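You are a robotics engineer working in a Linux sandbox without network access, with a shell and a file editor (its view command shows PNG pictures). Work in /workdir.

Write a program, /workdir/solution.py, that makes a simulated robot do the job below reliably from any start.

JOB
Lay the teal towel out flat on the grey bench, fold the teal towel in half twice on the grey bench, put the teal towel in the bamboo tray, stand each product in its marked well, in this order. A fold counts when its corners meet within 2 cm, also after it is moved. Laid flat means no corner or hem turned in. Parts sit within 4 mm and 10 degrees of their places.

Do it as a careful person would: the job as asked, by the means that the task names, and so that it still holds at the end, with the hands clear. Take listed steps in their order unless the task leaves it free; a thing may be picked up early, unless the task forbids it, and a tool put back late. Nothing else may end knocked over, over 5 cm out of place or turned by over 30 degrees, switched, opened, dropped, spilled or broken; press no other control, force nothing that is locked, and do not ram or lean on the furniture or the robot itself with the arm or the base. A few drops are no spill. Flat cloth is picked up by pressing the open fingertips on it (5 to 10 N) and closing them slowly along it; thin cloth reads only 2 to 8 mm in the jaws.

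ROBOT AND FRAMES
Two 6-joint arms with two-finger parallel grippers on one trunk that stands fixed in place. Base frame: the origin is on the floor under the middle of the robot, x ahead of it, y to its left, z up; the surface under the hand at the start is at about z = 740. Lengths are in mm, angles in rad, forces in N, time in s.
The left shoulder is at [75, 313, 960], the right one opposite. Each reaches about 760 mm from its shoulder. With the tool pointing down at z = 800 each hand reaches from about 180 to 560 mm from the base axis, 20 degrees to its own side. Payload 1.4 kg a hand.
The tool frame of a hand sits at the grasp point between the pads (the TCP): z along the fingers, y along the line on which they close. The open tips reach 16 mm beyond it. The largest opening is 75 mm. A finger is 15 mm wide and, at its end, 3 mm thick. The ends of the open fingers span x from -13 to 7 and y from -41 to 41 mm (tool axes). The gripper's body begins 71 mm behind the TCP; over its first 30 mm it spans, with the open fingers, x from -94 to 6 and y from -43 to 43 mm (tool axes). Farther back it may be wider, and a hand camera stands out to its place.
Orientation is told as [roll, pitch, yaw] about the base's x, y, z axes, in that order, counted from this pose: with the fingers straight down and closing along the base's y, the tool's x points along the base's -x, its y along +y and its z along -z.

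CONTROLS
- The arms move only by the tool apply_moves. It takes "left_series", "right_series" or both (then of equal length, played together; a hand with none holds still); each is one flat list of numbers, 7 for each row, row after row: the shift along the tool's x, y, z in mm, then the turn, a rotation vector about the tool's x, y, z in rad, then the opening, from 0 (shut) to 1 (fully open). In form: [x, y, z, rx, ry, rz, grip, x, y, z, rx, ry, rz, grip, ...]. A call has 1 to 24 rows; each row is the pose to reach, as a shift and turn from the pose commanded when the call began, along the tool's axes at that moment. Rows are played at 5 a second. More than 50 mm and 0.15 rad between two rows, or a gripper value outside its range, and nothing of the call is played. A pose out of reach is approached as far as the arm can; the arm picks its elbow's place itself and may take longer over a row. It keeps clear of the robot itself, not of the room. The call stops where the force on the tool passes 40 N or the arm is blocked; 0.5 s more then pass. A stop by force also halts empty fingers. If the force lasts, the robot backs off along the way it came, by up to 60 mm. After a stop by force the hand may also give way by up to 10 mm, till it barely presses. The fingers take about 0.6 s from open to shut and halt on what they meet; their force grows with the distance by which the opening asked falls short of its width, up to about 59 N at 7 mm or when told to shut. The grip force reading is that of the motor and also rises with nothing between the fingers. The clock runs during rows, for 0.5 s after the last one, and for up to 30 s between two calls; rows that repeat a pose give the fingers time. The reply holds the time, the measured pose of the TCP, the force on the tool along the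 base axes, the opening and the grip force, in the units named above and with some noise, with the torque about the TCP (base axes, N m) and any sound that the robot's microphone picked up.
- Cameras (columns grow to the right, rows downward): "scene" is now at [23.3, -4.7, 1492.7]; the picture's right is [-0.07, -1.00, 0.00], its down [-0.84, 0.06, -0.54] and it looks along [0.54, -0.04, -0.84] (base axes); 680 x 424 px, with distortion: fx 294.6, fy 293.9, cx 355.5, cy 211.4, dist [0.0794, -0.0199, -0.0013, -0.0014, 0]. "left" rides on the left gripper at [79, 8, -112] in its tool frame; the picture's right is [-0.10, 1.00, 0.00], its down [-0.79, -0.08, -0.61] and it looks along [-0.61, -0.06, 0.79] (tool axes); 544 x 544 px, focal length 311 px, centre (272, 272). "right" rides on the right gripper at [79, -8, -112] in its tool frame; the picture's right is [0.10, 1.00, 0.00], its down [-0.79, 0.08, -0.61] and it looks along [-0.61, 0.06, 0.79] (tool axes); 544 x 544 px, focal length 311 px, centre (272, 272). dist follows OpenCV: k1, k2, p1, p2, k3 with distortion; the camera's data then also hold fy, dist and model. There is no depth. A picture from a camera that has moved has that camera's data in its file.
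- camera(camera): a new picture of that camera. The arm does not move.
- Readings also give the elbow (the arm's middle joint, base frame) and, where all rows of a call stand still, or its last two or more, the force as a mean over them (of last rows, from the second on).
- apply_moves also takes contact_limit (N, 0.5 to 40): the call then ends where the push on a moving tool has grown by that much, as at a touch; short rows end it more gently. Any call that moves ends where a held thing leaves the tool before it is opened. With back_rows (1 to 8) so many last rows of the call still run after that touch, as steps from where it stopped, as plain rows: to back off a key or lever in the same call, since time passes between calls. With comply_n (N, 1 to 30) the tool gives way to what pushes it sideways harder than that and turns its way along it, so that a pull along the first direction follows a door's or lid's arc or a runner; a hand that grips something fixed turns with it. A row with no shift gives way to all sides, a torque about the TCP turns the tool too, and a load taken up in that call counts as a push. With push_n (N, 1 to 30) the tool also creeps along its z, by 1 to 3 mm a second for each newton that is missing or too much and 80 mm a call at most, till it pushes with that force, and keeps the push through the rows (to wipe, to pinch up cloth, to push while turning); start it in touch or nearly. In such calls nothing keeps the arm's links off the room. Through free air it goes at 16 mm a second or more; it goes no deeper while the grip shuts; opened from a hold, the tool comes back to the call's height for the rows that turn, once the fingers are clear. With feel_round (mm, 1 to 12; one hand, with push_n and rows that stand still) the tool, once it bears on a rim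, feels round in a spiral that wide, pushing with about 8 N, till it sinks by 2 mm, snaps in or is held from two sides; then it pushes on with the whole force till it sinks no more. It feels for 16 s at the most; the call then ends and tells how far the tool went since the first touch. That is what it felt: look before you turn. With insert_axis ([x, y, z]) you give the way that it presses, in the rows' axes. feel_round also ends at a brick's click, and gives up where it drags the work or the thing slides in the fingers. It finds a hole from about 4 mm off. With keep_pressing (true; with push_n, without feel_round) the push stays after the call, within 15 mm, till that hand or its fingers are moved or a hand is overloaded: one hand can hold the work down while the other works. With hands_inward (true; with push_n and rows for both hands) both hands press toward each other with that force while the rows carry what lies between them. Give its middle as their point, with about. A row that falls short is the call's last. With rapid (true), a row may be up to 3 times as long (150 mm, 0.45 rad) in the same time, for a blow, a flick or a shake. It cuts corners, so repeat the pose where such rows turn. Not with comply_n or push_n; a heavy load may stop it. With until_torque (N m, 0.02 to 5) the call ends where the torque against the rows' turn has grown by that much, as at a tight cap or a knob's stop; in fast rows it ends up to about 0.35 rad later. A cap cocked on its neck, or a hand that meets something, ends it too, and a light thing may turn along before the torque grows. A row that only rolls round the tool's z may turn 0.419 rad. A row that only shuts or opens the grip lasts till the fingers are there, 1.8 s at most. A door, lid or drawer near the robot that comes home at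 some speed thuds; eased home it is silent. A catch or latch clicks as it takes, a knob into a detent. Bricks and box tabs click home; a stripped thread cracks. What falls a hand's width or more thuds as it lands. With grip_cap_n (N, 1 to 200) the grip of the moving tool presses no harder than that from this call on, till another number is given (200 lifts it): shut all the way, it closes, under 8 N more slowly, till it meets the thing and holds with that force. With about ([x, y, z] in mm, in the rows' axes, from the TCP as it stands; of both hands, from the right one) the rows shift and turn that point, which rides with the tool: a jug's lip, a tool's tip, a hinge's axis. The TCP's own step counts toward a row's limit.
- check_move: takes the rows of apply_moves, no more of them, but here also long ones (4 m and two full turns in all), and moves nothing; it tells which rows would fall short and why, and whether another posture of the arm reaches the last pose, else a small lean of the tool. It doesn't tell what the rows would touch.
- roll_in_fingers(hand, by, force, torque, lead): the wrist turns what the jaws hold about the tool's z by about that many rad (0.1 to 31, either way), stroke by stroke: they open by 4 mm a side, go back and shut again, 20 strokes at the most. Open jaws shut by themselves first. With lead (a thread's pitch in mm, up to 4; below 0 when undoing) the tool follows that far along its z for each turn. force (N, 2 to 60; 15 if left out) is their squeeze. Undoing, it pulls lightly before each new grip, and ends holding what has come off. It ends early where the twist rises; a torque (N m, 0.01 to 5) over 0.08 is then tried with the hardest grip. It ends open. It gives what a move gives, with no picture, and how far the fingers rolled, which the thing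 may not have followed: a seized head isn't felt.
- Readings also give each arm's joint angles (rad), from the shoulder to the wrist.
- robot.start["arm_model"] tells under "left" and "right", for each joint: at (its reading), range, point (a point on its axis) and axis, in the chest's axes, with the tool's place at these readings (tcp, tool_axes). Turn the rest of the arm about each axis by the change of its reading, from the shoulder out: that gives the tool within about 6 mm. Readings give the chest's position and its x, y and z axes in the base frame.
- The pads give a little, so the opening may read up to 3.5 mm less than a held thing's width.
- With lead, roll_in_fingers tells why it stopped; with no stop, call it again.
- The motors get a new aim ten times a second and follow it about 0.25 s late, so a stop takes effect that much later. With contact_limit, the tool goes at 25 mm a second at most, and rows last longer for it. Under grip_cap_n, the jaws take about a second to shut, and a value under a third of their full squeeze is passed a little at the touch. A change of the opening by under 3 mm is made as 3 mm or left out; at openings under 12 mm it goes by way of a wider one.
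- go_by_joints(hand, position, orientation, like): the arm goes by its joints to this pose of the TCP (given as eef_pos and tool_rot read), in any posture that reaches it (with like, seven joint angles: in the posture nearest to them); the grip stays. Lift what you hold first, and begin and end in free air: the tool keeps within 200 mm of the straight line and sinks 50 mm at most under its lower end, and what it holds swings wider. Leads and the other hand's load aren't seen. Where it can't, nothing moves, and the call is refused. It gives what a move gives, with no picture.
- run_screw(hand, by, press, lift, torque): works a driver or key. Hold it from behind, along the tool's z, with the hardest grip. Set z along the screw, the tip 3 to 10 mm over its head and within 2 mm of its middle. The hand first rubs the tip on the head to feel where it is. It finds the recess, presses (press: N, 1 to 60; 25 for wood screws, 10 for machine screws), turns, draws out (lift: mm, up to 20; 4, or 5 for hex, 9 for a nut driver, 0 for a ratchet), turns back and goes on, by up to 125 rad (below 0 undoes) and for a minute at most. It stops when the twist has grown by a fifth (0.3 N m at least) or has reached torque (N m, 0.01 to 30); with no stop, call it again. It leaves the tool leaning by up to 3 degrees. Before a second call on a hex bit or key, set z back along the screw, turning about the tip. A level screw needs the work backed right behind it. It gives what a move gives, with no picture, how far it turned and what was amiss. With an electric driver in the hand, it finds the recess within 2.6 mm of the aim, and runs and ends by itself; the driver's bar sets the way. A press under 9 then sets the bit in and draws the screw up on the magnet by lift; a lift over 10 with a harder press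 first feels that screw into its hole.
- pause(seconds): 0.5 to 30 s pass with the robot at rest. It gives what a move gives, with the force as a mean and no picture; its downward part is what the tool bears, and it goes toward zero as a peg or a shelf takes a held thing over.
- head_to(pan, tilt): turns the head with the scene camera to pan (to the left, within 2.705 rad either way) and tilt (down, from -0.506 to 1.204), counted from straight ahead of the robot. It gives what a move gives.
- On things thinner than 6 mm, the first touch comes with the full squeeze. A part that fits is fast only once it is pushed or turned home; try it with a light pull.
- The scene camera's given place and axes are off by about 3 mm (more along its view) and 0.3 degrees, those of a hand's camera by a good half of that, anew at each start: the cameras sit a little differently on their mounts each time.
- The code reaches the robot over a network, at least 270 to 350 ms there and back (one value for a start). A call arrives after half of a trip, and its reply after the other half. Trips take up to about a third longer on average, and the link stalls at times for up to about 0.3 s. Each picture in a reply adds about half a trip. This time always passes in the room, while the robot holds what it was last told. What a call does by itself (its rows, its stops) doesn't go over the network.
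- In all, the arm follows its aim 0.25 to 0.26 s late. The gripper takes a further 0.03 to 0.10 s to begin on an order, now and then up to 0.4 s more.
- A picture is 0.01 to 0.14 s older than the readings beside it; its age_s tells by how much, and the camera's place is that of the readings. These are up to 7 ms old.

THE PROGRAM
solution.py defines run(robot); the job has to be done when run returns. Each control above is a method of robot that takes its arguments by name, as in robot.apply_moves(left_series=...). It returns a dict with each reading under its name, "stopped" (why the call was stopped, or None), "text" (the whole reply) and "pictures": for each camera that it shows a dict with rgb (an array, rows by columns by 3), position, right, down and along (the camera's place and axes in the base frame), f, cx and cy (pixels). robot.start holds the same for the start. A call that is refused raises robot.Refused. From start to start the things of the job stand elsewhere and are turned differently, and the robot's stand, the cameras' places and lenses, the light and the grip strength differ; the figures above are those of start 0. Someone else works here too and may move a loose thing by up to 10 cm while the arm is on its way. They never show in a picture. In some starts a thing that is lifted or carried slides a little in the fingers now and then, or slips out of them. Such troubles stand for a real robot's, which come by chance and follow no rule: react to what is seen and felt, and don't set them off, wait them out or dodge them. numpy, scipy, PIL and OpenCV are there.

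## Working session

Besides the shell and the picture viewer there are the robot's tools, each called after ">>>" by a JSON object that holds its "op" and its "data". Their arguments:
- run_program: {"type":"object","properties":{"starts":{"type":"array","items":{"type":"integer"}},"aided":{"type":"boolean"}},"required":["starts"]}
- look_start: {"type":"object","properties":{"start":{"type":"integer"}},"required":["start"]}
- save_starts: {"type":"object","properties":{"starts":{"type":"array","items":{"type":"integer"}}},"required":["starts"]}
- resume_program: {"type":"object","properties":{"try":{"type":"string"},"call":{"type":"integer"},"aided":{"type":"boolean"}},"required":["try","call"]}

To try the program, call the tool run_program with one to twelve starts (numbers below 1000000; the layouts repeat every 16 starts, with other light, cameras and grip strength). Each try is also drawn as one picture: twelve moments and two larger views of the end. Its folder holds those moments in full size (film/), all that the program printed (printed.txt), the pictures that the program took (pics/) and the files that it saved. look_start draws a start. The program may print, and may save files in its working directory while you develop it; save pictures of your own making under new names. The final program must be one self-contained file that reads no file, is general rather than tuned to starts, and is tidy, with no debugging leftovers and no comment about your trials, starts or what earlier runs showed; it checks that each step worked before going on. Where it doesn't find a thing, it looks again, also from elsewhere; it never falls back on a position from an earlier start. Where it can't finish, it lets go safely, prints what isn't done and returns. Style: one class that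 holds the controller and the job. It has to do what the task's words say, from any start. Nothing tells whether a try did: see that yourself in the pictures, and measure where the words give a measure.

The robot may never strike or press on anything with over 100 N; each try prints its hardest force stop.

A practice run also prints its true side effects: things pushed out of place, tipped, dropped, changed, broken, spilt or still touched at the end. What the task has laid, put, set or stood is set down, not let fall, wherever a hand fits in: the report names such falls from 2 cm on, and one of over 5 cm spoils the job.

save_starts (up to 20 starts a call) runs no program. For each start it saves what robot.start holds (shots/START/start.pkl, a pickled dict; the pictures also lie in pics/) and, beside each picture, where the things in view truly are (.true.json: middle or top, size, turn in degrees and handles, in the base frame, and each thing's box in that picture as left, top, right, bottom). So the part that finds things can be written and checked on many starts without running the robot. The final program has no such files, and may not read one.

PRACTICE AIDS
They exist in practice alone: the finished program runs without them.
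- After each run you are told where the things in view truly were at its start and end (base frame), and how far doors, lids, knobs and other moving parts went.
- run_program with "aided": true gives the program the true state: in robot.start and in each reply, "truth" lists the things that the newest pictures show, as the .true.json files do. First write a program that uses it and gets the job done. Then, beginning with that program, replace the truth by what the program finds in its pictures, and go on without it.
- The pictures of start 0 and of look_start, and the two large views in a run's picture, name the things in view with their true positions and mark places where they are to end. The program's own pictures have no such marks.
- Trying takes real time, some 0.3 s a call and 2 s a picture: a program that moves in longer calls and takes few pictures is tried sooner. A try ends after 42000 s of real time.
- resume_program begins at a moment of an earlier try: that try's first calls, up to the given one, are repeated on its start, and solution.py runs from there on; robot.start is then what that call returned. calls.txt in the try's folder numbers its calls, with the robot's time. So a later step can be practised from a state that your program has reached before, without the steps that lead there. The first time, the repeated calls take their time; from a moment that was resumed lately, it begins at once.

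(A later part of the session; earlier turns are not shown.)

>>> {"op": "run_program", "data": {"starts": [222,223,224,225,226,227,228,229,230,231,232,233], "aided": true}}

```text
start 222: the program ran to its end; ended at 302 s after 126 calls; force stops 0; side effects: none; picture: runs/096_start222/film.png
truly, at the start (base frame, mm): teal towel middle [404.0, 1.0, 758.0], its own corners [[280.0, -23.0, 743.0], [403.0, -98.0, 743.0], [526.0, -28.0, 743.0], [370.0, 110.0, 743.0]], 35% lying open; grey bench top [600.0, -55.0, 740.0], turned -90.0 degrees; facial tray top [448.0, -450.0, 745.0], turned -80.0 degrees; facial caddy middle [658.0, 205.0, 750.0], turned 89.0 degrees; small cleanser bottle middle [487.0, 266.0, 792.0], turned -91.0 degrees; small toner bottle middle [486.0, 198.0, 788.0], turned -91.0 degrees; small serum bottle middle [488.0, 334.0, 781.0], turned -91.0 degrees; small mask jar middle [418.0, 199.0, 769.0], turned -91.0 degrees; small cream jar middle [420.0, 335.0, 768.0], turned -91.0 degrees; small eye gel vial middle [419.0, 267.0, 776.0], turned -91.0 degrees; goods board middle [453.0, 267.0, 744.0], turned -91.0 degrees; bamboo tray middle [448.0, -450.0, 751.0], turned -80.0 degrees
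truly, at the end (base frame, mm): teal towel middle [450.0, -438.0, 757.0], its own corners [[499.0, -345.0, 751.0], [495.0, -341.0, 757.0], [486.0, -339.0, 762.0], [501.0, -355.0, 767.0]], 27% lying open; grey bench top [600.0, -55.0, 740.0], turned -90.0 degrees; facial caddy middle [658.0, 205.0, 750.0], turned 89.0 degrees; small cleanser bottle middle [487.0, 266.0, 792.0], turned -91.0 degrees; small toner bottle middle [486.0, 198.0, 788.0], turned -91.0 degrees; small serum bottle middle [488.0, 334.0, 781.0], turned -91.0 degrees; small mask jar middle [418.0, 199.0, 769.0], turned -91.0 degrees; small cream jar middle [420.0, 335.0, 768.0], turned -91.0 degrees; small eye gel vial middle [419.0, 267.0, 776.0], turned -91.0 degrees; bamboo tray middle [448.0, -450.0, 751.0], turned -80.0 degrees; goods board middle [453.0, 267.0, 744.0], turned -91.0 degrees
 34 R19/4n1+L19/4 92  98 f1 [[6,-4],[-9,-3]] m18 m10|g4,8 [[6,-2],[6,-13],[-12,-2]] 21 m18 h3|P[75,79,83,64] 22|TRAY [[5,-2],[10,-10],[-10,-2]] 22 m19 h6|W[95,99,103,84] [103,83]|True 301

start 223: the program ran to its end; ended at 409 s after 161 calls; force stops 0; side effects: none; picture: runs/096_start223/film.png
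truly, at the start (base frame, mm): teal towel middle [404.0, 1.0, 758.0], its own corners [[280.0, -23.0, 743.0], [403.0, -98.0, 743.0], [526.0, -28.0, 743.0], [370.0, 110.0, 743.0]], 35% lying open; grey bench top [600.0, -55.0, 740.0], turned -90.0 degrees; facial tray top [351.0, -432.0, 745.0], turned -81.0 degrees; facial caddy middle [666.0, 119.0, 750.0], turned 67.0 degrees; small cleanser bottle middle [485.0, 246.0, 792.0], turned -91.0 degrees; small toner bottle middle [484.0, 178.0, 788.0], turned -91.0 degrees; small serum bottle middle [486.0, 314.0, 781.0], turned -91.0 degrees; small mask jar middle [416.0, 179.0, 769.0], turned -91.0 degrees; small cream jar middle [418.0, 315.0, 768.0], turned -91.0 degrees; small eye gel vial middle [417.0, 247.0, 776.0], turned -91.0 degrees; goods board middle [451.0, 247.0, 744.0], turned -91.0 degrees; bamboo tray middle [351.0, -432.0, 751.0], turned -81.0 degrees
truly, at the end (base frame, mm): teal towel middle [348.0, -415.0, 758.0], its own corners [[406.0, -333.0, 749.0], [401.0, -323.0, 755.0], [395.0, -316.0, 759.0], [402.0, -329.0, 766.0]], 26% lying open; grey bench top [600.0, -55.0, 740.0], turned -90.0 degrees; facial tray top [350.0, -426.0, 745.0], turned -82.0 degrees; facial caddy middle [666.0, 119.0, 750.0], turned 67.0 degrees; small cleanser bottle middle [485.0, 246.0, 792.0], turned -91.0 degrees; small toner bottle middle [484.0, 178.0, 788.0], turned -91.0 degrees; small serum bottle middle [486.0, 314.0, 781.0], turned -91.0 degrees; small mask jar middle [416.0, 179.0, 769.0], turned -91.0 degrees; small cream jar middle [418.0, 315.0, 768.0], turned -91.0 degrees; small eye gel vial middle [417.0, 247.0, 776.0], turned -91.0 degrees; bamboo tray middle [350.0, -426.0, 751.0], turned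 -82.0 degrees; goods board middle [451.0, 247.0, 744.0], turned -91.0 degrees
 33 R14/5n1+L22/4 81  91 D-174:4,5s 97 f1 [[5,-6],[-13,10]] m18 m13|g5,12 [[7,-4],[11,-10],[-7,-12]] 18 m20 h3| [[8,-3],[13,-9],[6,-9]] 16 m13 h10|P[71,82,89,77] 20|TRAY [[11,-2],[20,-5],[5,-3]] 20 m15 h16|W[84,95,103,89] [102,85]|True 408

start 224: the program ran to its end; ended at 362 s after 140 calls; force stops 0; side effects: none; picture: runs/096_start224/film.png
truly, at the start (base frame, mm): teal towel middle [404.0, 1.0, 758.0], its own corners [[280.0, -23.0, 743.0], [403.0, -98.0, 743.0], [526.0, -28.0, 743.0], [370.0, 110.0, 743.0]], 35% lying open; grey bench top [600.0, -55.0, 740.0], turned -90.0 degrees; facial tray top [399.0, -414.0, 745.0], turned -112.0 degrees; facial caddy middle [657.0, 210.0, 750.0], turned 38.0 degrees; small cleanser bottle middle [472.0, 266.0, 792.0], turned -85.0 degrees; small toner bottle middle [478.0, 199.0, 788.0], turned -85.0 degrees; small serum bottle middle [467.0, 334.0, 781.0], turned -85.0 degrees; small mask jar middle [410.0, 193.0, 769.0], turned -85.0 degrees; small cream jar middle [399.0, 329.0, 768.0], turned -85.0 degrees; small eye gel vial middle [405.0, 261.0, 776.0], turned -85.0 degrees; goods board middle [439.0, 264.0, 744.0], turned -85.0 degrees
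truly, at the end (base frame, mm): teal towel middle [409.0, -397.0, 758.0], its own corners [[498.0, -348.0, 748.0], [496.0, -344.0, 754.0], [493.0, -330.0, 759.0], [495.0, -344.0, 771.0]], 26% lying open; grey bench top [600.0, -55.0, 740.0], turned -90.0 degrees; facial tray top [401.0, -410.0, 745.0], turned -112.0 degrees; facial caddy middle [657.0, 210.0, 750.0], turned 38.0 degrees; small cleanser bottle middle [472.0, 266.0, 792.0], turned -85.0 degrees; small toner bottle middle [478.0, 199.0, 788.0], turned -85.0 degrees; small serum bottle middle [467.0, 334.0, 781.0], turned -85.0 degrees; small mask jar middle [410.0, 193.0, 769.0], turned -85.0 degrees; small cream jar middle [399.0, 329.0, 768.0], turned -85.0 degrees; small eye gel vial middle [405.0, 261.0, 776.0], turned -85.0 degrees; bamboo tray middle [401.0, -410.0, 751.0], turned -112.0 degrees; goods board middle [439.0, 264.0, 744.0], turned -85.0 degrees
 33 R17/4n1+L17/5 80  86 D0:5,4 97 f1 [[5,-2],[-11,-3]] m16 m9|g6,8 [[7,0],[20,-5],[8,1]] 20 m16 h26|P[77,80,92,80] 18|TRAY [[4,-2],[18,-6],[4,-3]] 19 m19 h7|W[94,97,109,96] [109,93]|True 361

start 225: the program ran to its end; ended at 354 s after 148 calls; force stops 0; side effects: none; picture: runs/096_start225/film.png
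truly, at the start (base frame, mm): teal towel middle [404.0, 1.0, 758.0], its own corners [[280.0, -23.0, 743.0], [403.0, -98.0, 743.0], [526.0, -28.0, 743.0], [370.0, 110.0, 743.0]], 35% lying open; grey bench top [600.0, -55.0, 740.0], turned -90.0 degrees; facial tray top [405.0, -368.0, 745.0], turned -71.0 degrees; facial caddy middle [634.0, 233.0, 750.0], turned 106.0 degrees; small cleanser bottle middle [462.0, 247.0, 792.0], turned -90.0 degrees; small toner bottle middle [463.0, 179.0, 788.0], turned -90.0 degrees; small serum bottle middle [461.0, 315.0, 781.0], turned -90.0 degrees; small mask jar middle [395.0, 178.0, 769.0], turned -90.0 degrees; small cream jar middle [393.0, 314.0, 768.0], turned -90.0 degrees; small eye gel vial middle [394.0, 246.0, 776.0], turned -90.0 degrees; bamboo tray middle [405.0, -368.0, 751.0], turned -71.0 degrees; goods board middle [428.0, 247.0, 744.0], turned -90.0 degrees
truly, at the end (base frame, mm): teal towel middle [395.0, -342.0, 758.0], its own corners [[441.0, -252.0, 749.0], [440.0, -248.0, 755.0], [429.0, -242.0, 757.0], [433.0, -249.0, 770.0]], 26% lying open; grey bench top [600.0, -55.0, 740.0], turned -90.0 degrees; facial tray top [405.0, -368.0, 745.0], turned -71.0 degrees; facial caddy middle [634.0, 233.0, 750.0], turned 106.0 degrees; small cleanser bottle middle [460.0, 247.0, 792.0], turned -90.0 degrees; small toner bottle middle [460.0, 179.0, 788.0], turned -90.0 degrees; small serum bottle middle [461.0, 315.0, 781.0], turned -91.0 degrees; small mask jar middle [392.0, 179.0, 769.0], turned -90.0 degrees; small cream jar middle [393.0, 316.0, 768.0], turned -91.0 degrees; small eye gel vial middle [392.0, 247.0, 776.0], turned -90.0 degrees; bamboo tray middle [405.0, -368.0, 751.0], turned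 -71.0 degrees; goods board middle [426.0, 247.0, 744.0], turned -91.0 degrees
 33 R15/4n1+L22/4 80  94 D-173:4,5s 98 f1 [[4,2],[-9,12]] m16 m7|g7,12 [[2,3],[16,-5],[-2,-10]] 19 m21 h13| [[2,2],[18,-7],[3,-8]] 19 m17 h15|P[66,70,87,72] 22|TRAY [[4,1],[14,-6],[6,-6]] 16 m13 h9|W[98,102,111,103] [113,101]|True 353

start 226: the program ran to its end; ended at 727 s after 296 calls; force stops 0; side effects: none; picture: runs/096_start226/film.png
truly, at the start (base frame, mm): teal towel middle [404.0, 1.0, 758.0], its own corners [[280.0, -23.0, 743.0], [403.0, -98.0, 743.0], [526.0, -28.0, 743.0], [370.0, 110.0, 743.0]], 35% lying open; grey bench top [600.0, -55.0, 740.0], turned -90.0 degrees; facial tray top [349.0, -353.0, 745.0], turned -75.0 degrees; facial caddy middle [654.0, 155.0, 750.0], turned 75.0 degrees; small cleanser bottle middle [466.0, 233.0, 792.0], turned -92.0 degrees; small toner bottle middle [464.0, 165.0, 788.0], turned -92.0 degrees; small serum bottle middle [467.0, 301.0, 781.0], turned -92.0 degrees; small mask jar middle [396.0, 167.0, 769.0], turned -92.0 degrees; small cream jar middle [400.0, 303.0, 768.0], turned -92.0 degrees; small eye gel vial middle [398.0, 235.0, 776.0], turned -92.0 degrees; bamboo tray middle [349.0, -353.0, 751.0], turned -75.0 degrees; goods board middle [432.0, 234.0, 744.0], turned -92.0 degrees
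truly, at the end (base frame, mm): teal towel middle [392.0, -34.0, 745.0], its own corners [[567.0, -175.0, 745.0], [510.0, 133.0, 743.0], [245.0, 114.0, 746.0], [259.0, -195.0, 748.0]], 91% lying open; grey bench top [600.0, -55.0, 740.0], turned -90.0 degrees; facial tray top [349.0, -353.0, 745.0], turned -75.0 degrees; facial caddy middle [654.0, 155.0, 750.0], turned 75.0 degrees; small cleanser bottle middle [465.0, 233.0, 792.0], turned -92.0 degrees; small toner bottle middle [463.0, 165.0, 788.0], turned -92.0 degrees; small serum bottle middle [467.0, 301.0, 781.0], turned -92.0 degrees; small mask jar middle [395.0, 167.0, 769.0], turned -92.0 degrees; small cream jar middle [399.0, 303.0, 768.0], turned -92.0 degrees; small eye gel vial middle [397.0, 235.0, 776.0], turned -92.0 degrees; bamboo tray middle [349.0, -353.0, 751.0], turned -75.0 degrees; goods board middle [431.0, 234.0, 744.0], turned -92.0 degrees
 34 R16/4n1+L12/3 94  96  97 D174:5,2 99  101  101 R27/5n1...-L15/3 70 D-1:5,4 69 D-166:2,4s 98  101 f1 [[8,-10],[-16,10]] m21 m14|g4,12 [[9,-8],[21,2],[-4,-9]] 27 m28 h23| [[8,-8],[21,1],[0,2]] 21 m21 h23|r38:0 r43:5 l41:5 AGAIN 725  91 EXC RuntimeError('long')

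start 227: the program ran to its end; ended at 611 s after 253 calls; force stops 0; side effects: none; picture: runs/096_start227/film.png
truly, at the start (base frame, mm): teal towel middle [404.0, 1.0, 758.0], its own corners [[280.0, -23.0, 743.0], [403.0, -98.0, 743.0], [526.0, -28.0, 743.0], [370.0, 110.0, 743.0]], 35% lying open; grey bench top [600.0, -55.0, 740.0], turned -90.0 degrees; facial tray top [434.0, -433.0, 745.0], turned -121.0 degrees; facial caddy middle [641.0, 126.0, 750.0], turned -130.0 degrees; small cleanser bottle middle [475.0, 276.0, 792.0], turned -84.0 degrees; small toner bottle middle [482.0, 208.0, 788.0], turned -84.0 degrees; small serum bottle middle [467.0, 343.0, 781.0], turned -84.0 degrees; small mask jar middle [415.0, 201.0, 769.0], turned -84.0 degrees; small cream jar middle [399.0, 336.0, 768.0], turned -84.0 degrees; small eye gel vial middle [407.0, 268.0, 776.0], turned -84.0 degrees; goods board middle [441.0, 272.0, 744.0], turned -84.0 degrees; bamboo tray middle [434.0, -433.0, 751.0], turned -121.0 degrees
truly, at the end (base frame, mm): teal towel middle [454.0, -415.0, 758.0], its own corners [[545.0, -382.0, 753.0], [547.0, -385.0, 748.0], [552.0, -391.0, 767.0], [551.0, -372.0, 766.0]], 27% lying open; grey bench top [600.0, -55.0, 740.0], turned -90.0 degrees; facial tray top [434.0, -433.0, 745.0], turned -121.0 degrees; facial caddy middle [641.0, 126.0, 750.0], turned -130.0 degrees; small cleanser bottle middle [475.0, 276.0, 792.0], turned -84.0 degrees; small toner bottle middle [482.0, 208.0, 788.0], turned -84.0 degrees; small serum bottle middle [467.0, 343.0, 781.0], turned -84.0 degrees; small mask jar middle [415.0, 201.0, 769.0], turned -84.0 degrees; small cream jar middle [399.0, 336.0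, 768.0], turned -84.0 degrees; small eye gel vial middle [407.0, 268.0, 776.0], turned -84.0 degrees; bamboo tray middle [434.0, -433.0, 751.0], turned -121.0 degrees; goods board middle [441.0, 272.0, 744.0], turned -84.0 degrees
 33 R21/5n1+L24/4 79 D2:4,6 98  99 AGAIN 207  100 f1 [[4,12],[-11,19]] m22r41:7 r34:0 r39:4 l41:5 AGAIN 373  97  100 f1 [[7,-2],[-11,-7]] m15 m11|g7,8 [[6,-3],[17,-3],[6,1]] 17 m14 h16|P[68,69,84,64] 22|TRAY [[2,-3],[14,0],[-4,6]] 19 m18 h-3|W[99,101,113,97] [113,94]|True 610

start 228: the program ran to its end; ended at 314 s after 127 calls; force stops 0; side effects: none; picture: runs/096_start228/film.png
truly, at the start (base frame, mm): teal towel middle [404.0, 1.0, 758.0], its own corners [[280.0, -23.0, 743.0], [403.0, -98.0, 743.0], [526.0, -28.0, 743.0], [370.0, 110.0, 743.0]], 35% lying open; grey bench top [600.0, -55.0, 740.0], turned -90.0 degrees; facial tray top [365.0, -434.0, 745.0], turned -77.0 degrees; facial caddy middle [647.0, 181.0, 750.0], turned 169.0 degrees; small cleanser bottle middle [468.0, 219.0, 792.0], turned -97.0 degrees; small toner bottle middle [460.0, 152.0, 788.0], turned -97.0 degrees; small serum bottle middle [477.0, 287.0, 781.0], turned -97.0 degrees; small mask jar middle [392.0, 160.0, 769.0], turned -97.0 degrees; small cream jar middle [409.0, 295.0, 768.0], turned -97.0 degrees; small eye gel vial middle [401.0, 228.0, 776.0], turned -97.0 degrees; goods board middle [435.0, 224.0, 744.0], turned -97.0 degrees
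truly, at the end (base frame, mm): teal towel middle [360.0, -407.0, 758.0], its own corners [[410.0, -329.0, 748.0], [410.0, -323.0, 753.0], [414.0, -308.0, 761.0], [409.0, -317.0, 769.0]], 27% lying open; grey bench top [600.0, -55.0, 740.0], turned -90.0 degrees; facial tray top [365.0, -434.0, 745.0], turned -77.0 degrees; facial caddy middle [647.0, 181.0, 750.0], turned 169.0 degrees; small cleanser bottle middle [468.0, 219.0, 792.0], turned -97.0 degrees; small toner bottle middle [460.0, 152.0, 788.0], turned -97.0 degrees; small serum bottle middle [477.0, 287.0, 781.0], turned -97.0 degrees; small mask jar middle [392.0, 160.0, 769.0], turned -97.0 degrees; small cream jar middle [409.0, 295.0, 768.0], turned -97.0 degrees; small eye gel vial middle [401.0, 228.0, 776.0], turned -97.0 degrees; bamboo tray middle [365.0, -434.0, 751.0], turned -77.0 degrees; goods board middle [435.0, 224.0, 744.0], turned -97.0 degrees
 33 R17/4n1+L26/5 97  98 f1 [[8,2],[-4,10]] m14 m3|g12,11 [[4,2],[18,8],[8,-3]] 19 m18 h13|P[63,70,85,73] 23|TRAY [[6,2],[19,11],[12,3]] 21 m12 h10|W[92,98,112,104] [112,102]|True 312

start 229: the program ran to its end; ended at 406 s after 162 calls; force stops 0; side effects: none; picture: runs/096_start229/film.png
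truly, at the start (base frame, mm): teal towel middle [404.0, 1.0, 758.0], its own corners [[280.0, -23.0, 743.0], [403.0, -98.0, 743.0], [526.0, -28.0, 743.0], [370.0, 110.0, 743.0]], 35% lying open; grey bench top [600.0, -55.0, 740.0], turned -90.0 degrees; facial tray top [401.0, -438.0, 745.0], turned -100.0 degrees; facial caddy middle [677.0, 196.0, 750.0], turned 147.0 degrees; small cleanser bottle middle [485.0, 215.0, 792.0], turned -98.0 degrees; small toner bottle middle [476.0, 147.0, 788.0], turned -98.0 degrees; small serum bottle middle [495.0, 282.0, 781.0], turned -98.0 degrees; small mask jar middle [408.0, 157.0, 769.0], turned -98.0 degrees; small cream jar middle [427.0, 292.0, 768.0], turned -98.0 degrees; small eye gel vial middle [418.0, 224.0, 776.0], turned -98.0 degrees; goods board middle [451.0, 219.0, 744.0], turned -98.0 degrees; bamboo tray middle [401.0, -438.0, 751.0], turned -100.0 degrees
truly, at the end (base frame, mm): teal towel middle [416.0, -402.0, 758.0], its own corners [[492.0, -354.0, 748.0], [494.0, -347.0, 758.0], [502.0, -342.0, 754.0], [499.0, -337.0, 782.0]], 26% lying open; grey bench top [600.0, -55.0, 740.0], turned -90.0 degrees; facial caddy middle [677.0, 196.0, 750.0], turned 147.0 degrees; small cleanser bottle middle [485.0, 215.0, 792.0], turned -98.0 degrees; small toner bottle middle [476.0, 147.0, 788.0], turned -98.0 degrees; small serum bottle middle [495.0, 282.0, 781.0], turned -98.0 degrees; small mask jar middle [408.0, 157.0, 769.0], turned -98.0 degrees; small cream jar middle [427.0, 292.0, 768.0], turned -98.0 degrees; small eye gel vial middle [418.0, 224.0, 776.0], turned -98.0 degrees; bamboo tray middle [401.0, -438.0, 751.0], turned -100.0 degrees; goods board middle [451.0, 219.0, 744.0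], turned -98.0 degrees
 33 R18/5n1+L32/4 77 D3:4,4 99 f1 [[8,-2],[-8,14]] m17 m3|g7,8 [[9,-1],[21,1],[7,-9]] 21 m20 h19| [[9,-1],[23,2],[16,-2]] 23 m9 h29|P[58,71,87,76] 30|TRAY [[7,1],[13,9],[18,5]] 18 m9 h-24|W[99,106,112,116] [119,116]|True 405

start 230: the program ran to its end; ended at 418 s after 178 calls; force stops 0; side effects: none; picture: runs/096_start230/film.png
truly, at the start (base frame, mm): teal towel middle [404.0, 1.0, 758.0], its own corners [[280.0, -23.0, 743.0], [403.0, -98.0, 743.0], [526.0, -28.0, 743.0], [370.0, 110.0, 743.0]], 35% lying open; grey bench top [600.0, -55.0, 740.0], turned -90.0 degrees; facial tray top [407.0, -380.0, 745.0], turned -73.0 degrees; facial caddy middle [656.0, 152.0, 750.0], turned 155.0 degrees; small cleanser bottle middle [472.0, 240.0, 792.0], turned -99.0 degrees; small toner bottle middle [461.0, 173.0, 788.0], turned -99.0 degrees; small serum bottle middle [482.0, 307.0, 781.0], turned -99.0 degrees; small mask jar middle [394.0, 183.0, 769.0], turned -99.0 degrees; small cream jar middle [415.0, 318.0, 768.0], turned -99.0 degrees; small eye gel vial middle [405.0, 250.0, 776.0], turned -99.0 degrees; bamboo tray middle [407.0, -380.0, 751.0], turned -73.0 degrees; goods board middle [438.0, 245.0, 744.0], turned -99.0 degrees
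truly, at the end (base frame, mm): teal towel middle [395.0, -350.0, 758.0], its own corners [[427.0, -259.0, 753.0], [420.0, -258.0, 754.0], [420.0, -258.0, 760.0], [422.0, -259.0, 780.0]], 26% lying open; grey bench top [600.0, -55.0, 740.0], turned -90.0 degrees; facial tray top [407.0, -380.0, 745.0], turned -73.0 degrees; facial caddy middle [656.0, 152.0, 750.0], turned 155.0 degrees; small cleanser bottle middle [470.0, 239.0, 792.0], turned -100.0 degrees; small toner bottle middle [458.0, 172.0, 788.0], turned -100.0 degrees; small serum bottle middle [481.0, 306.0, 781.0], turned -100.0 degrees; small mask jar middle [391.0, 184.0, 769.0], turned -100.0 degrees; small cream jar middle [414.0, 318.0, 768.0], turned -100.0 degrees; small eye gel vial middle [403.0, 251.0, 776.0], turned -100.0 degrees; bamboo tray middle [407.0, -380.0, 751.0], turned -73.0 degrees; goods board middle [436.0, 245.0, 744.0], turned -100.0 degrees
 33 R17/4n1+L23/4 86  95 D-172:4,6s 91  94 D-178:4,4 98  101 f1 [[6,-7],[-16,-1]] m20 m13|g4,12 [[7,-6],[4,-7],[-11,-8]] 18 m19 h-3|P[86,91,92,78] 14|TRAY [[5,-5],[5,-5],[3,-4]] 7 m7 h-23|W[110,113,113,111] [113,108]|True 417

start 231: the program ran to its end; ended at 826 s after 337 calls; force stops 1, the hardest at 50 N; side effects: none; picture: runs/096_start231/film.png
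truly, at the start (base frame, mm): teal towel middle [404.0, 1.0, 758.0], its own corners [[280.0, -23.0, 743.0], [403.0, -98.0, 743.0], [526.0, -28.0, 743.0], [370.0, 110.0, 743.0]], 35% lying open; grey bench top [600.0, -55.0, 740.0], turned -90.0 degrees; facial caddy middle [676.0, 226.0, 750.0], turned -130.0 degrees; small cleanser bottle middle [478.0, 211.0, 792.0], turned -97.0 degrees; small toner bottle middle [470.0, 144.0, 788.0], turned -97.0 degrees; small serum bottle middle [494.0, 354.0, 773.0], turned -131.0 degrees; small mask jar middle [402.0, 152.0, 769.0], turned -97.0 degrees; small cream jar middle [418.0, 287.0, 768.0], turned -97.0 degrees; small eye gel vial middle [410.0, 219.0, 776.0], turned -97.0 degrees; goods board middle [444.0, 215.0, 744.0], turned -97.0 degrees; bamboo tray middle [343.0, -437.0, 751.0], turned -107.0 degrees
truly, at the end (base frame, mm): teal towel middle [385.0, -61.0, 747.0], its own corners [[228.0, -157.0, 764.0], [475.0, -33.0, 749.0], [558.0, 36.0, 748.0], [251.0, 92.0, 748.0]], 70% lying open; grey bench top [600.0, -55.0, 740.0], turned -90.0 degrees; facial tray top [343.0, -437.0, 745.0], turned -107.0 degrees; facial caddy middle [676.0, 226.0, 750.0], turned -130.0 degrees; small cleanser bottle middle [478.0, 211.0, 792.0], turned -97.0 degrees; small toner bottle middle [470.0, 144.0, 788.0], turned -97.0 degrees; small serum bottle middle [494.0, 354.0, 773.0], turned -131.0 degrees; small mask jar middle [402.0, 152.0, 769.0], turned -97.0 degrees; small cream jar middle [418.0, 287.0, 768.0], turned -97.0 degrees; small eye gel vial middle [410.0, 219.0, 776.0], turned -97.0 degrees; bamboo tray middle [343.0, -437.0, 751.0], turned -107.0 degrees; goods board middle [444.0, 215.0, 744.0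], turned -97.0 degrees
 33 R16/5n1+L20/5 91  97 f1 [[6,-5],[-13,-16]] m23r41:0 r46:8 r39:4 l41:2 l46:4 AGAIN 261  77 R27/4n1-L13/4 72 R16/5n1...+L9/5 81  83 D168:4,4 97  99 f1 [[5,0],[-9,-5]] m13 m5|g6,7 [[4,0],[17,-16],[-5,-3]] 25 m23 h-9| [[4,-1],[28,-16],[12,7]] 32 m25 h-20|r38:5 l41:3 AGAIN 825  69 EXC RuntimeError('long')

start 232: the program ran to its end; ended at 335 s after 146 calls; force stops 0; side effects: none; picture: runs/096_start232/film.png
truly, at the start (base frame, mm): teal towel middle [404.0, 1.0, 758.0], its own corners [[280.0, -23.0, 743.0], [403.0, -98.0, 743.0], [526.0, -28.0, 743.0], [370.0, 110.0, 743.0]], 35% lying open; grey bench top [600.0, -55.0, 740.0], turned -90.0 degrees; facial tray top [355.0, -404.0, 745.0], turned -66.0 degrees; facial caddy middle [671.0, 267.0, 750.0], turned -167.0 degrees; small cleanser bottle middle [465.0, 250.0, 792.0], turned -95.0 degrees; small toner bottle middle [458.0, 182.0, 788.0], turned -95.0 degrees; small serum bottle middle [471.0, 318.0, 781.0], turned -95.0 degrees; small mask jar middle [391.0, 189.0, 769.0], turned -95.0 degrees; small cream jar middle [403.0, 324.0, 768.0], turned -95.0 degrees; small eye gel vial middle [397.0, 256.0, 776.0], turned -95.0 degrees; goods board middle [431.0, 253.0, 744.0], turned -95.0 degrees; bamboo tray middle [355.0, -404.0, 751.0], turned -66.0 degrees
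truly, at the end (base frame, mm): teal towel middle [342.0, -376.0, 758.0], its own corners [[374.0, -282.0, 748.0], [373.0, -279.0, 754.0], [361.0, -280.0, 761.0], [371.0, -285.0, 773.0]], 26% lying open; grey bench top [600.0, -55.0, 740.0], turned -90.0 degrees; facial tray top [355.0, -404.0, 745.0], turned -66.0 degrees; facial caddy middle [671.0, 267.0, 750.0], turned -167.0 degrees; small cleanser bottle middle [465.0, 250.0, 792.0], turned -95.0 degrees; small toner bottle middle [458.0, 182.0, 788.0], turned -95.0 degrees; small serum bottle middle [471.0, 318.0, 781.0], turned -95.0 degrees; small mask jar middle [391.0, 189.0, 769.0], turned -95.0 degrees; small cream jar middle [403.0, 324.0, 768.0], turned -95.0 degrees; small eye gel vial middle [397.0, 256.0, 776.0], turned -95.0 degrees; bamboo tray middle [355.0, -404.0, 751.0], turned -66.0 degrees; goods board middle [431.0, 253.0, 744.0], turned -95.0 degrees
 33 R17/4n1+L18/4 75 D2:4,4 100 f1 [[7,0],[-7,5]] m11 m5|g6,11 [[7,2],[20,-4],[6,-7]] 20 m14 h26|P[79,82,94,74] 21|TRAY [[3,1],[9,-10],[-1,-4]] 13 m11 h3|W[104,107,111,102] [112,101]|True 334

start 233: the program ran to its end; ended at 743 s after 301 calls; force stops 0; side effects: none; picture: runs/096_start233/film.png
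truly, at the start (base frame, mm): teal towel middle [404.0, -49.0, 758.0], its own corners [[280.0, -73.0, 743.0], [403.0, -148.0, 743.0], [526.0, -78.0, 743.0], [370.0, 60.0, 743.0]], 35% lying open; grey bench top [600.0, -105.0, 740.0], turned -90.0 degrees; facial tray top [383.0, -418.0, 745.0], turned -87.0 degrees; facial caddy middle [637.0, 104.0, 750.0], turned -6.0 degrees; small cleanser bottle middle [482.0, 204.0, 792.0], turned -89.0 degrees; small toner bottle middle [483.0, 136.0, 788.0], turned -89.0 degrees; small serum bottle middle [480.0, 272.0, 781.0], turned -89.0 degrees; small mask jar middle [415.0, 135.0, 769.0], turned -89.0 degrees; small cream jar middle [412.0, 271.0, 768.0], turned -89.0 degrees; small eye gel vial middle [414.0, 203.0, 776.0], turned -89.0 degrees; goods board middle [448.0, 204.0, 744.0], turned -89.0 degrees; bamboo tray middle [383.0, -418.0, 751.0], turned -87.0 degrees
truly, at the end (base frame, mm): teal towel middle [394.0, -390.0, 757.0], its own corners [[452.0, -314.0, 774.0], [451.0, -302.0, 765.0], [453.0, -303.0, 754.0], [456.0, -310.0, 748.0]], 26% lying open; grey bench top [600.0, -105.0, 740.0], turned -90.0 degrees; facial tray top [383.0, -418.0, 745.0], turned -87.0 degrees; facial caddy middle [637.0, 104.0, 750.0], turned -6.0 degrees; small cleanser bottle middle [482.0, 204.0, 792.0], turned -89.0 degrees; small toner bottle middle [483.0, 136.0, 788.0], turned -92.0 degrees; small serum bottle middle [480.0, 272.0, 781.0], turned -89.0 degrees; small mask jar middle [415.0, 135.0, 769.0], turned -89.0 degrees; small cream jar middle [412.0, 271.0, 768.0], turned -89.0 degrees; small eye gel vial middle [414.0, 203.0, 776.0], turned -89.0 degrees; bamboo tray middle [383.0, -418.0, 751.0],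 turned -87.0 degrees; goods board middle [448.0, 204.0, 744.0], turned -89.0 degrees
 33 R16/4n1+L29/4 85  93 D-176:5,4 99 f1 [[7,-18],[-20,2]] m22r41:4 l41:4 AGAIN 263  87  91 D179:5,4s 94  100  100 D-89:4,2 90  93 D-94:4,4 99  99 f1 [[9,-11],[-18,2]] m19 m13|g6,4 [[11,-4],[16,-13],[5,-22]] 22 m21 h0| [[10,-3],[18,-9],[4,-17]] 20 m18 h7|P[67,75,82,61] 21|TRAY [[7,-1],[9,-3],[-3,-5]] 12 m13 h-7|W[104,111,112,100] [113,97]|True 742
```

```bash
cd /workdir; grep -n -B1 "FLAT" runs/096_start226/out.txt | grep -v '^--' | cut -c1-220 | sed -n 3,16p; echo; sed -n '/FLAT 0.99/,/MARK again/p' runs/096_start227/out.txt | cut -c1-170 | sed -n 1,50p; grep -B3 ">>" runs/096_start231/out.txt | cut -c1-250 | head -30
```

```text
54-37 cam scene look/overlook/lay_flat [[262, -173, 761], [557, -172, 743], [563, 138, 744], [256, 125, 743]] 764.0 0.93
55:FLAT 0.943 [286. 304. 307. 296.] [[266.0, -174.0], [256.0, 122.0]]
68-44 cam scene look/overlook/lay_flat [[221, -178, 765], [519, -196, 743], [546, 117, 743], [230, 124, 744]] 765.0 0.98
69:FLAT 0.964 [289. 308. 312. 302.] [[225.0, -180.0], [230.0, 122.0]]
82-51 cam scene look/overlook/lay_flat [[216, -179, 765], [517, -197, 743], [543, 117, 743], [226, 126, 744]] 765.0 0.98
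83:FLAT 0.972 [293. 308. 314. 304.] [[220.0, -180.0], [225.0, 124.0]]
107-64 cam scene look/overlook/lay_flat [[231, -178, 745], [513, -168, 743], [565, 116, 743], [254, 139, 744]] 755.0 0.99
108:FLAT 0.997 [289. 303. 307. 313.] [[230.0, -177.0], [253.0, 136.0]]
121-71 cam scene look/overlook/lay_flat [[221, -184, 746], [513, -168, 743], [548, 123, 743], [231, 129, 744]] 754.0 1.0
122:FLAT 1.012 [294. 306. 312. 310.] [[221.0, -184.0], [231.0, 126.0]]
135-78 cam scene look/overlook/lay_flat [[219, -185, 747], [513, -168, 743], [543, 124, 743], [225, 129, 744]] 752.0 0.99
136:FLAT 1.014 [294. 306. 313. 312.] [[220.0, -186.0], [225.0, 127.0]]
244-153 cam scene look/overlook/lay_flat [[268, -174, 743], [564, -89, 743], [422, 110, 743], [332, 100, 744]] 779.0 0.71
245:FLAT 0.705 [300. 227. 231. 289.] [[269.0, -172.0], [267.0, 117.0]]

FLAT 0.995 [308. 308. 315. 307.] [[232.0, -255.0], [222.0, 51.0]]
64 165.4 carry/travel/take_edge l tips [516.   44.7 805.7] err [-1.8 -2.6  1.3] [ 0.3  0.1 -0.1] F [-9.1, 4.1, -0.8] gap 75.0
64 165.4 carry/travel/take_edge r tips [ 520.1 -230.6  807.5] err [ 0.3 -1.4  3. ] [-0.1 -0.1 -0.1] F [-5.1, -0.6, 0.0] gap 75.0
65 cam right look/take_edge/fold [[232, -256, 746], [545, -248, 743], [540, 65, 746], [224, 52, 743]] 749.0 1.0
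66 cam left look/take_edge/fold [[232, -256, 746], [545, -248, 743], [540, 65, 746], [224, 52, 743]] 749.0 1.0
67 168.3 press/pinch/take_edge l tips [511.2  49.2 760.5] err [-2.1 -2.8  2. ] [-0.4 -0.1 -0. ] F [-7.3, 2.2, 0.4] gap 42.0
67 168.3 press/pinch/take_edge r tips [ 526.9 -228.9  763.1] err [1.9 1.  4.6] [ 0.1 -0.5 -0.1] F [0.6, 0.9, 1.3] gap 42.0
68 170.2 press/pinch/take_edge l tips [516.7  51.3 741.6] err [ 1.3 -3.5 11. ] [-0.5 -0.5  0. ] F [-12.7, 4.6, 3.9] gap 42.0
68 170.2 press/pinch/take_edge r tips [ 525.2 -229.2  740.2] err [2.3 1.7 9.7] [ 0.1 -0.6 -0.1] F [1.0, -0.4, 3.5] gap 42.0
69 174.0 pinch/take_edge/fold l tips [509.4  48.4 740.3] err [11.5 -5.5 10.3] [-1.3 -2.5 -0.4] F [-3.0, 1.7, 4.2] gap 1.8
69 174.0 pinch/take_edge/fold r tips [ 514.8 -230.6  740.8] err [ 9.4  0.9 10.9] [-0.  -2.1  0.1] F [-7.4, -1.8, 4.3] gap 5.1
70 175.8 carry/rise/take_edge l tips [509.6  49.1 770.5] err [0.1 0.8 2.2] [-0.3 -0.3  0. ] F [-2.2, 1.0, 0.4] gap 0.0
70 175.8 carry/rise/take_edge r tips [ 514.7 -231.1  768.7] err [-0.1 -0.3 -0.1] [-0.5 -0.2  0.2] F [-2.6, -0.2, -0.3] gap 4.8
71 177.2 shift/take_edge/fold l tips [508.4  48.4 795.9] err [-1.   0.1 -2.4] [-0.1  0.1 -0.2] F [-12.5, 5.8, -1.1] gap 74.4
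72 cam left look/take_edge/fold [[243, -258, 745], [520, -249, 770], [553, 61, 743], [237, 59, 743]] 787.0 0.98
73 179.4 press/pinch/take_edge l tips [522.8  45.8 760.9] err [ 0.2 -1.2  2.5] [ 0.2 -0.7  0.1] F [-2.7, 1.5, 0.4] gap 44.4
74 181.5 press/pinch/take_edge l tips [524.2  45.  744.4] err [ 1.8 -2.9 17.9] [-0.2 -0.9  0.2] F [-2.6, 0.5, 5.6] gap 44.4
75 185.2 pinch/take_edge/fold l tips [520.2  41.  741. ] err [16.7 -5.8 14.9] [-2.  -3.7 -0.1] F [2.2, 0.7, 3.1] gap 1.8
76 186.9 carry/rise/take_edge l tips [521.2  39.6 772.1] err [ 1.  -1.2  3. ] [-0.7 -0.2 -0.2] F [-1.8, 0.0, -1.4] gap 0.0
77 188.2 shift/take_edge/fold l tips [519.7  42.4 795. ] err [-0.4  1.5 -4. ] [-0.   0.3  0.1] F [-11.7, 3.8, -0.7] gap 75.0
78 cam left look/take_edge/fold [[243, -258, 745], [520, -248, 770], [550, 57, 744], [238, 59, 743]] 787.0 0.98
79 190.4 press/pinch/take_edge l tips [520.5  41.2 760.5] err [-0.4 -0.6  2. ] [ 0.2 -0.1  0.1] F [-5.6, 1.5, 0.4] gap 48.0
80 192.5 press/pinch/take_edge l tips [526.1  38.3 746.8] err [ 4.6 -3.8 20.2] [-0.7 -1.2  0.1] F [0.4, -0.3, 4.7] gap 47.7
81 196.2 pinch/take_edge/fold l tips [515.3  35.  741.7] err [14.3 -6.  15.6] [-2.  -3.3 -0.1] F [4.0, -0.7, 4.2] gap 1.8
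82 198.0 carry/rise/take_edge l tips [516.6  33.3 773.6] err [ 1.3 -1.7  3.8] [-0.3 -0.4 -0.1] F [-3.8, 1.7, -0.5] gap 0.0
83 199.3 shift/take_edge/fold l tips [514.3  34.1 797. ] err [-0.9 -0.9 -2.8] [ 0.1  0.4 -0. ] F [13.2, -3.6, -0.7] gap 74.7
84 200.5 set_opening/let_go/fold l tips [514.4  35.  796.2] err [-0.8 -0.  -3.5] [0.1 0.5 0. ] F [0.3, 0.0, -0.7] gap 44.7
84 200.5 set_opening/let_go/fold r tips [ 514.2 -230.8  767.2] err [-0.6 -0.1 -1.6] [-0.3 -0.1  0.2] F [2.0, 0.2, -0.2] gap 45.0
85 202.0 carry/rise/let_go l tips [514.   37.1 852.7] err [-0.3  2.1 -3.5] [-0.   0.3 -0.2] F [-5.1, 2.9, -1.6] gap 44.7
85 202.0 carry/rise/let_go r tips [ 512.7 -232.8  821. ] err [-1.5 -1.9 -6.2] [-0.4  0.1  0. ] F [-0.8, -0.5, -2.2] gap 45.0
86 207.0 carry/travel/park l tips [261.4 467.9 942.5] err [ 1.3 -2.  -1.5] [-0.4 -0.3 -0.1] F [-0.1, -1.0, -0.7] gap 44.7
86 207.0 carry/travel/park r tips [ 260.8 -469.1  944.1] err [0.7 0.9 0.1] [-0.1 -0.3  0.6] F [-0.8, 0.5, 0.3] gap 45.0
87 cam scene look/overlook/fold_twice [[243, -257, 746], [556, -250, 743], [548, 55, 746], [238, 59, 743]] 751.0 1.0
TW 2 [[241.0, -255.0, 748.0], [546.0, -246.0, 748.0], [541.0, 54.0, 748.0], [235.0, 58.0, 748.0]] [305. 300. 306. 313.] 0.991 [[243.0, -257.0, 746.0], [556.0, -250.0, 743
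==== MARK tw87 87 207.0 492
88 cam scene look/overlook/tidy [[243, -257, 746], [556, -250, 743], [548, 55, 746], [238, 59, 743]] 751.0 1.0
TW 4 [[240.0, -254.0, 752.0], [543.0, -245.0, 752.0], [538.0, 55.0, 752.0], [233.0, 57.0, 752.0]] [303. 300. 305. 311.] 0.98 [[243.0, -257.0, 746.0], [556.0, -250.0, 743.
==== MARK tw88 88 207.0 493
==== MARK again88 88 207.0 493
116 277.6 pinch/take_edge/redrape r tips [ 286.  -221.8  741.7] err [-9.4 -5.1 11.9] [-1.8  1.9 -0.8] F [-6.3, 0.6, 20.7] gap 4.8
117 279.3 carry/rise/take_edge l tips [267.2  57.8 774.5] err [-2.6  1.7 -2.6] [ 0.6 -0.2  0.2] F [-0.4, 0.0, 0.4] gap 3.9
117 279.3 carry/rise/take_edge r tips [ 285.9 -223.6  768.8] err [-0.1 -1.6 -0.9] [-0.9 -0.  -0.3] F [1.3, -0.8, -0.4] gap 0.0
     >> ['stopped in row 2 (right hand): the held thing left the tool; the commanded pose is now the measured one']
--
122 285.8 press/pinch/take_edge r tips [ 277.9 -219.   742.6] err [-1.8  0.4 16.1] [-0.6  0.3 -0.5] F [-8.3, 1.4, 34.0] gap 45.0
123 289.5 pinch/take_edge/redrape r tips [ 293.3 -223.1  741.2] err [-5.5 -5.8 15.4] [-2.8  1.  -0.7] F [-7.2, 1.2, 26.2] gap 1.8
124 291.2 carry/rise/take_edge r tips [ 290.9 -224.6  769.1] err [-2.2 -1.3 -0.1] [-0.7  0.5 -0.2] F [-0.7, 0.8, 0.7] gap 0.0
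     >> ['stopped in row 2 (right hand): the held thing left the tool; the commanded pose is now the measured one']
--
127 cam right look/take_edge/redrape [[472, -221, 743], [255, -240, 748], [261, 61, 771], [446, 79, 743]] 788.0 0.76
128 295.6 press/pinch/take_edge r tips [ 277.  -218.9  758.2] err [ 1.  -0.1 -0.2] [-0.2  0.   0.1] F [0.1, 0.1, 1.3] gap 48.0
129 297.4 press/pinch/take_edge r tips [ 276.3 -220.3  749.2] err [ 1.2 -1.3 22.7] [-1.   0.  -0.8] F [-0.2, 0.7, 4.1] gap 48.0
     >> ['stopped in row 6 (right hand): the force on the tool passed its limit at 50 N (the readings are from after the stop); the commanded pose is now the measured one']
--
135 310.9 carry/travel/park r tips [ 262.4 -470.3  938. ] err [ 2.4 -0.4 -6. ] [ 0.3 -0.3  0.9] F [-1.5, 1.1, -0.3] gap 44.7
136 316.0 carry/travel/take_edge l tips [469.3  70.  884.6] err [-0.7  5.  79.6] [-7.7 -1.9  5. ] F [-3.9, 0.7, 0.3] gap 75.0
136 316.0 carry/travel/take_edge r tips [242.5  42.3 865.1] err [-2.5 -0.  60.6] [ 1.2 -7.1  0.1] F [0.6, 0.4, 1.8] gap 74.7
     >> ['left hand out of reach, approached as far as the arm can: row 18 (row 18: the arm would meet the other arm; short by 16.0 mm and 0.035 rad)']
--
138 319.5 shift/travel/take_edge r tips [286.5  27.7 888.2] err [-1.   0.3 -1.9] [ 0.1 -0.  -0.1] F [-1.9, -3.0, -1.0] gap 74.7
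139 322.1 carry/travel/take_edge l tips [468.6  67.  893.4] err [-1.4  2.5 88.2] [-9.4 -1.9  4.4] F [-13.6, 6.0, -3.0] gap 75.0
139 322.1 carry/travel/take_edge r tips [241.3  42.2 864.3] err [-3.5 -0.  59.9] [ 0.7 -6.3  0.2] F [-0.3, 0.1, 1.4] gap 74.7
     >> ['left hand out of reach, approached as far as the arm can: row 8 (row 8: the arm would meet the other arm; short by 28.0 mm and 0.052 rad)']
--
141 325.6 shift/travel/take_edge r tips [286.5  27.3 889.2] err [ 0.3  0.  -0.2] [ 0.4 -0.  -0.1] F [-1.9, -2.6, -1.4] gap 74.7
142 328.2 carry/travel/take_edge l tips [469.   66.2 891.7] err [-0.9  1.6 86.5] [-9.1 -1.8  3.9] F [-4.0, 1.2, -0.8] gap 75.0
142 328.2 carry/travel/take_edge r tips [242.4  40.9 865.7] err [-2.5 -1.3 61.2] [ 0.8 -6.8  0.2] F [2.0, 4.8, 0.9] gap 74.7
     >> ['left hand out of reach, approached as far as the arm can: row 8 (row 8: the arm would meet the other arm; short by 27.0 mm and 0.052 rad)']
--
```

```bash
cd /workdir && cat > tmp/a5.py <<'EOF'
import re,glob,numpy as np,collections
R=collections.defaultdict(list)
for f in sorted(glob.glob('runs/0[89]*/out.txt')):
    last={}
    for l in open(f):
        m=re.match(r'(\d+) [\d.]+ (\S+) ([lr]) tips \[(.*?)\] err \[(.*?)\].*F \[(.*?)\] gap (.*)',l)
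        if not m: continue
        n,w,h,t,e,F,g=m.groups(); t=np.array(t.split(),float); e=np.array(e.split(),float); F=np.array(F.split(','),float); g=float(g)
        if w.startswith('press/pinch'): last[h]=(w.split('/')[-1],np.hypot(t[0]-60,t[1]-(300 if h=='l' else -300)),e[2],F[2],g)
        elif w.startswith('pinch/') and h in last: last[h]=(w[6:],)+last[h][1:]
        elif w.startswith('carry/rise') and h in last:
            k,r,ez,Fz,o=last.pop(h); R[k,int(r//70*70)].append((ez,Fz,g>0.5))
for k,v in sorted(R.items()):
    v=np.array(v); print(k,len(v),v.mean(0).round(2),v[:,1].max())
EOF
python3 tmp/a5.py; A=0 S=1.6 W=6 python3 tmp/fl.py overlook/lay_flat 096_226:0 2>&1 | tail -3; ls -t tmp/*.png | head -2
```

```text
('take_corner/spread', 140) 1 [12.6  8.7  1. ] 8.7
('take_corner/spread', 210) 22 [13.42 13.2   0.64] 18.4
('take_corner/spread', 280) 23 [13.81  9.03  0.96] 16.3
('take_corner/spread', 350) 95 [15.47  7.72  0.97] 12.8
('take_corner/spread', 420) 50 [16.17  6.43  0.78] 11.6
('take_corner/spread', 490) 62 [17.89  5.9   0.74] 10.3
('take_corner/spread', 560) 22 [20.6   4.69  0.77] 7.7
('take_corner/spread', 630) 6 [17.55  4.    0.67] 4.9
('take_corner/take_top', 210) 19 [8.52 7.35 0.79] 9.9
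('take_corner/take_top', 280) 54 [9.82 6.44 0.78] 11.1
('take_corner/take_top', 350) 20 [11.6   5.15  0.75] 9.5
('take_corner/take_top', 420) 19 [10.85  4.45  0.74] 8.2
('take_edge/_run_code', 280) 4 [11.65  7.05  1.  ] 9.6
('take_edge/fold', 350) 1 [12.9  4.3  1. ] 4.3
('take_edge/fold', 420) 106 [12.66  4.55  0.97] 9.3
('take_edge/fold', 490) 80 [14.82  4.62  0.92] 10.2
('take_edge/fold', 560) 32 [14.54  3.98  1.  ] 6.8
('take_edge/fold', 630) 1 [18.5  3.7  1. ] 3.7
('take_edge/put_in_tray', 280) 15 [8.25 5.72 1.  ] 10.8
('take_edge/put_in_tray', 350) 8 [9.01 6.54 1.  ] 10.6
('take_edge/redrape', 140) 3 [14.03 19.47  1.  ] 29.1
('take_edge/redrape', 210) 36 [13.69 24.61  0.72] 34.0
('take_edge/redrape', 280) 34 [16.6  16.06  0.59] 23.8
('take_edge/redrape', 350) 28 [14.89  7.01  0.79] 12.9
('take_edge/redrape', 420) 53 [13.65  4.62  0.91] 9.5
('take_edge/redrape', 490) 29 [16.61  5.36  0.83] 8.4
('take_edge/redrape', 560) 3 [21.77  5.23  0.  ] 6.8
11
tmp/a.png
tmp/b.png
```

```bash
cd /workdir && sed -n '/if __name/,$p' tmp/fl.py | head -30
```

```text
if __name__=='__main__':
    ims=[]
    for run in sys.argv[2:]:
        for j,v in scenes(run,sys.argv[1]):
            a=j.towel_quad(v)[2]; v['txt']='%d'%(100*a)
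            if v['n']>15 and a>float(os.environ.get('A',0)): ims.append(topview(v,float(os.environ.get('S',2.5))))
    sheet(ims,int(os.environ.get('W',9))); print(len(ims))
```

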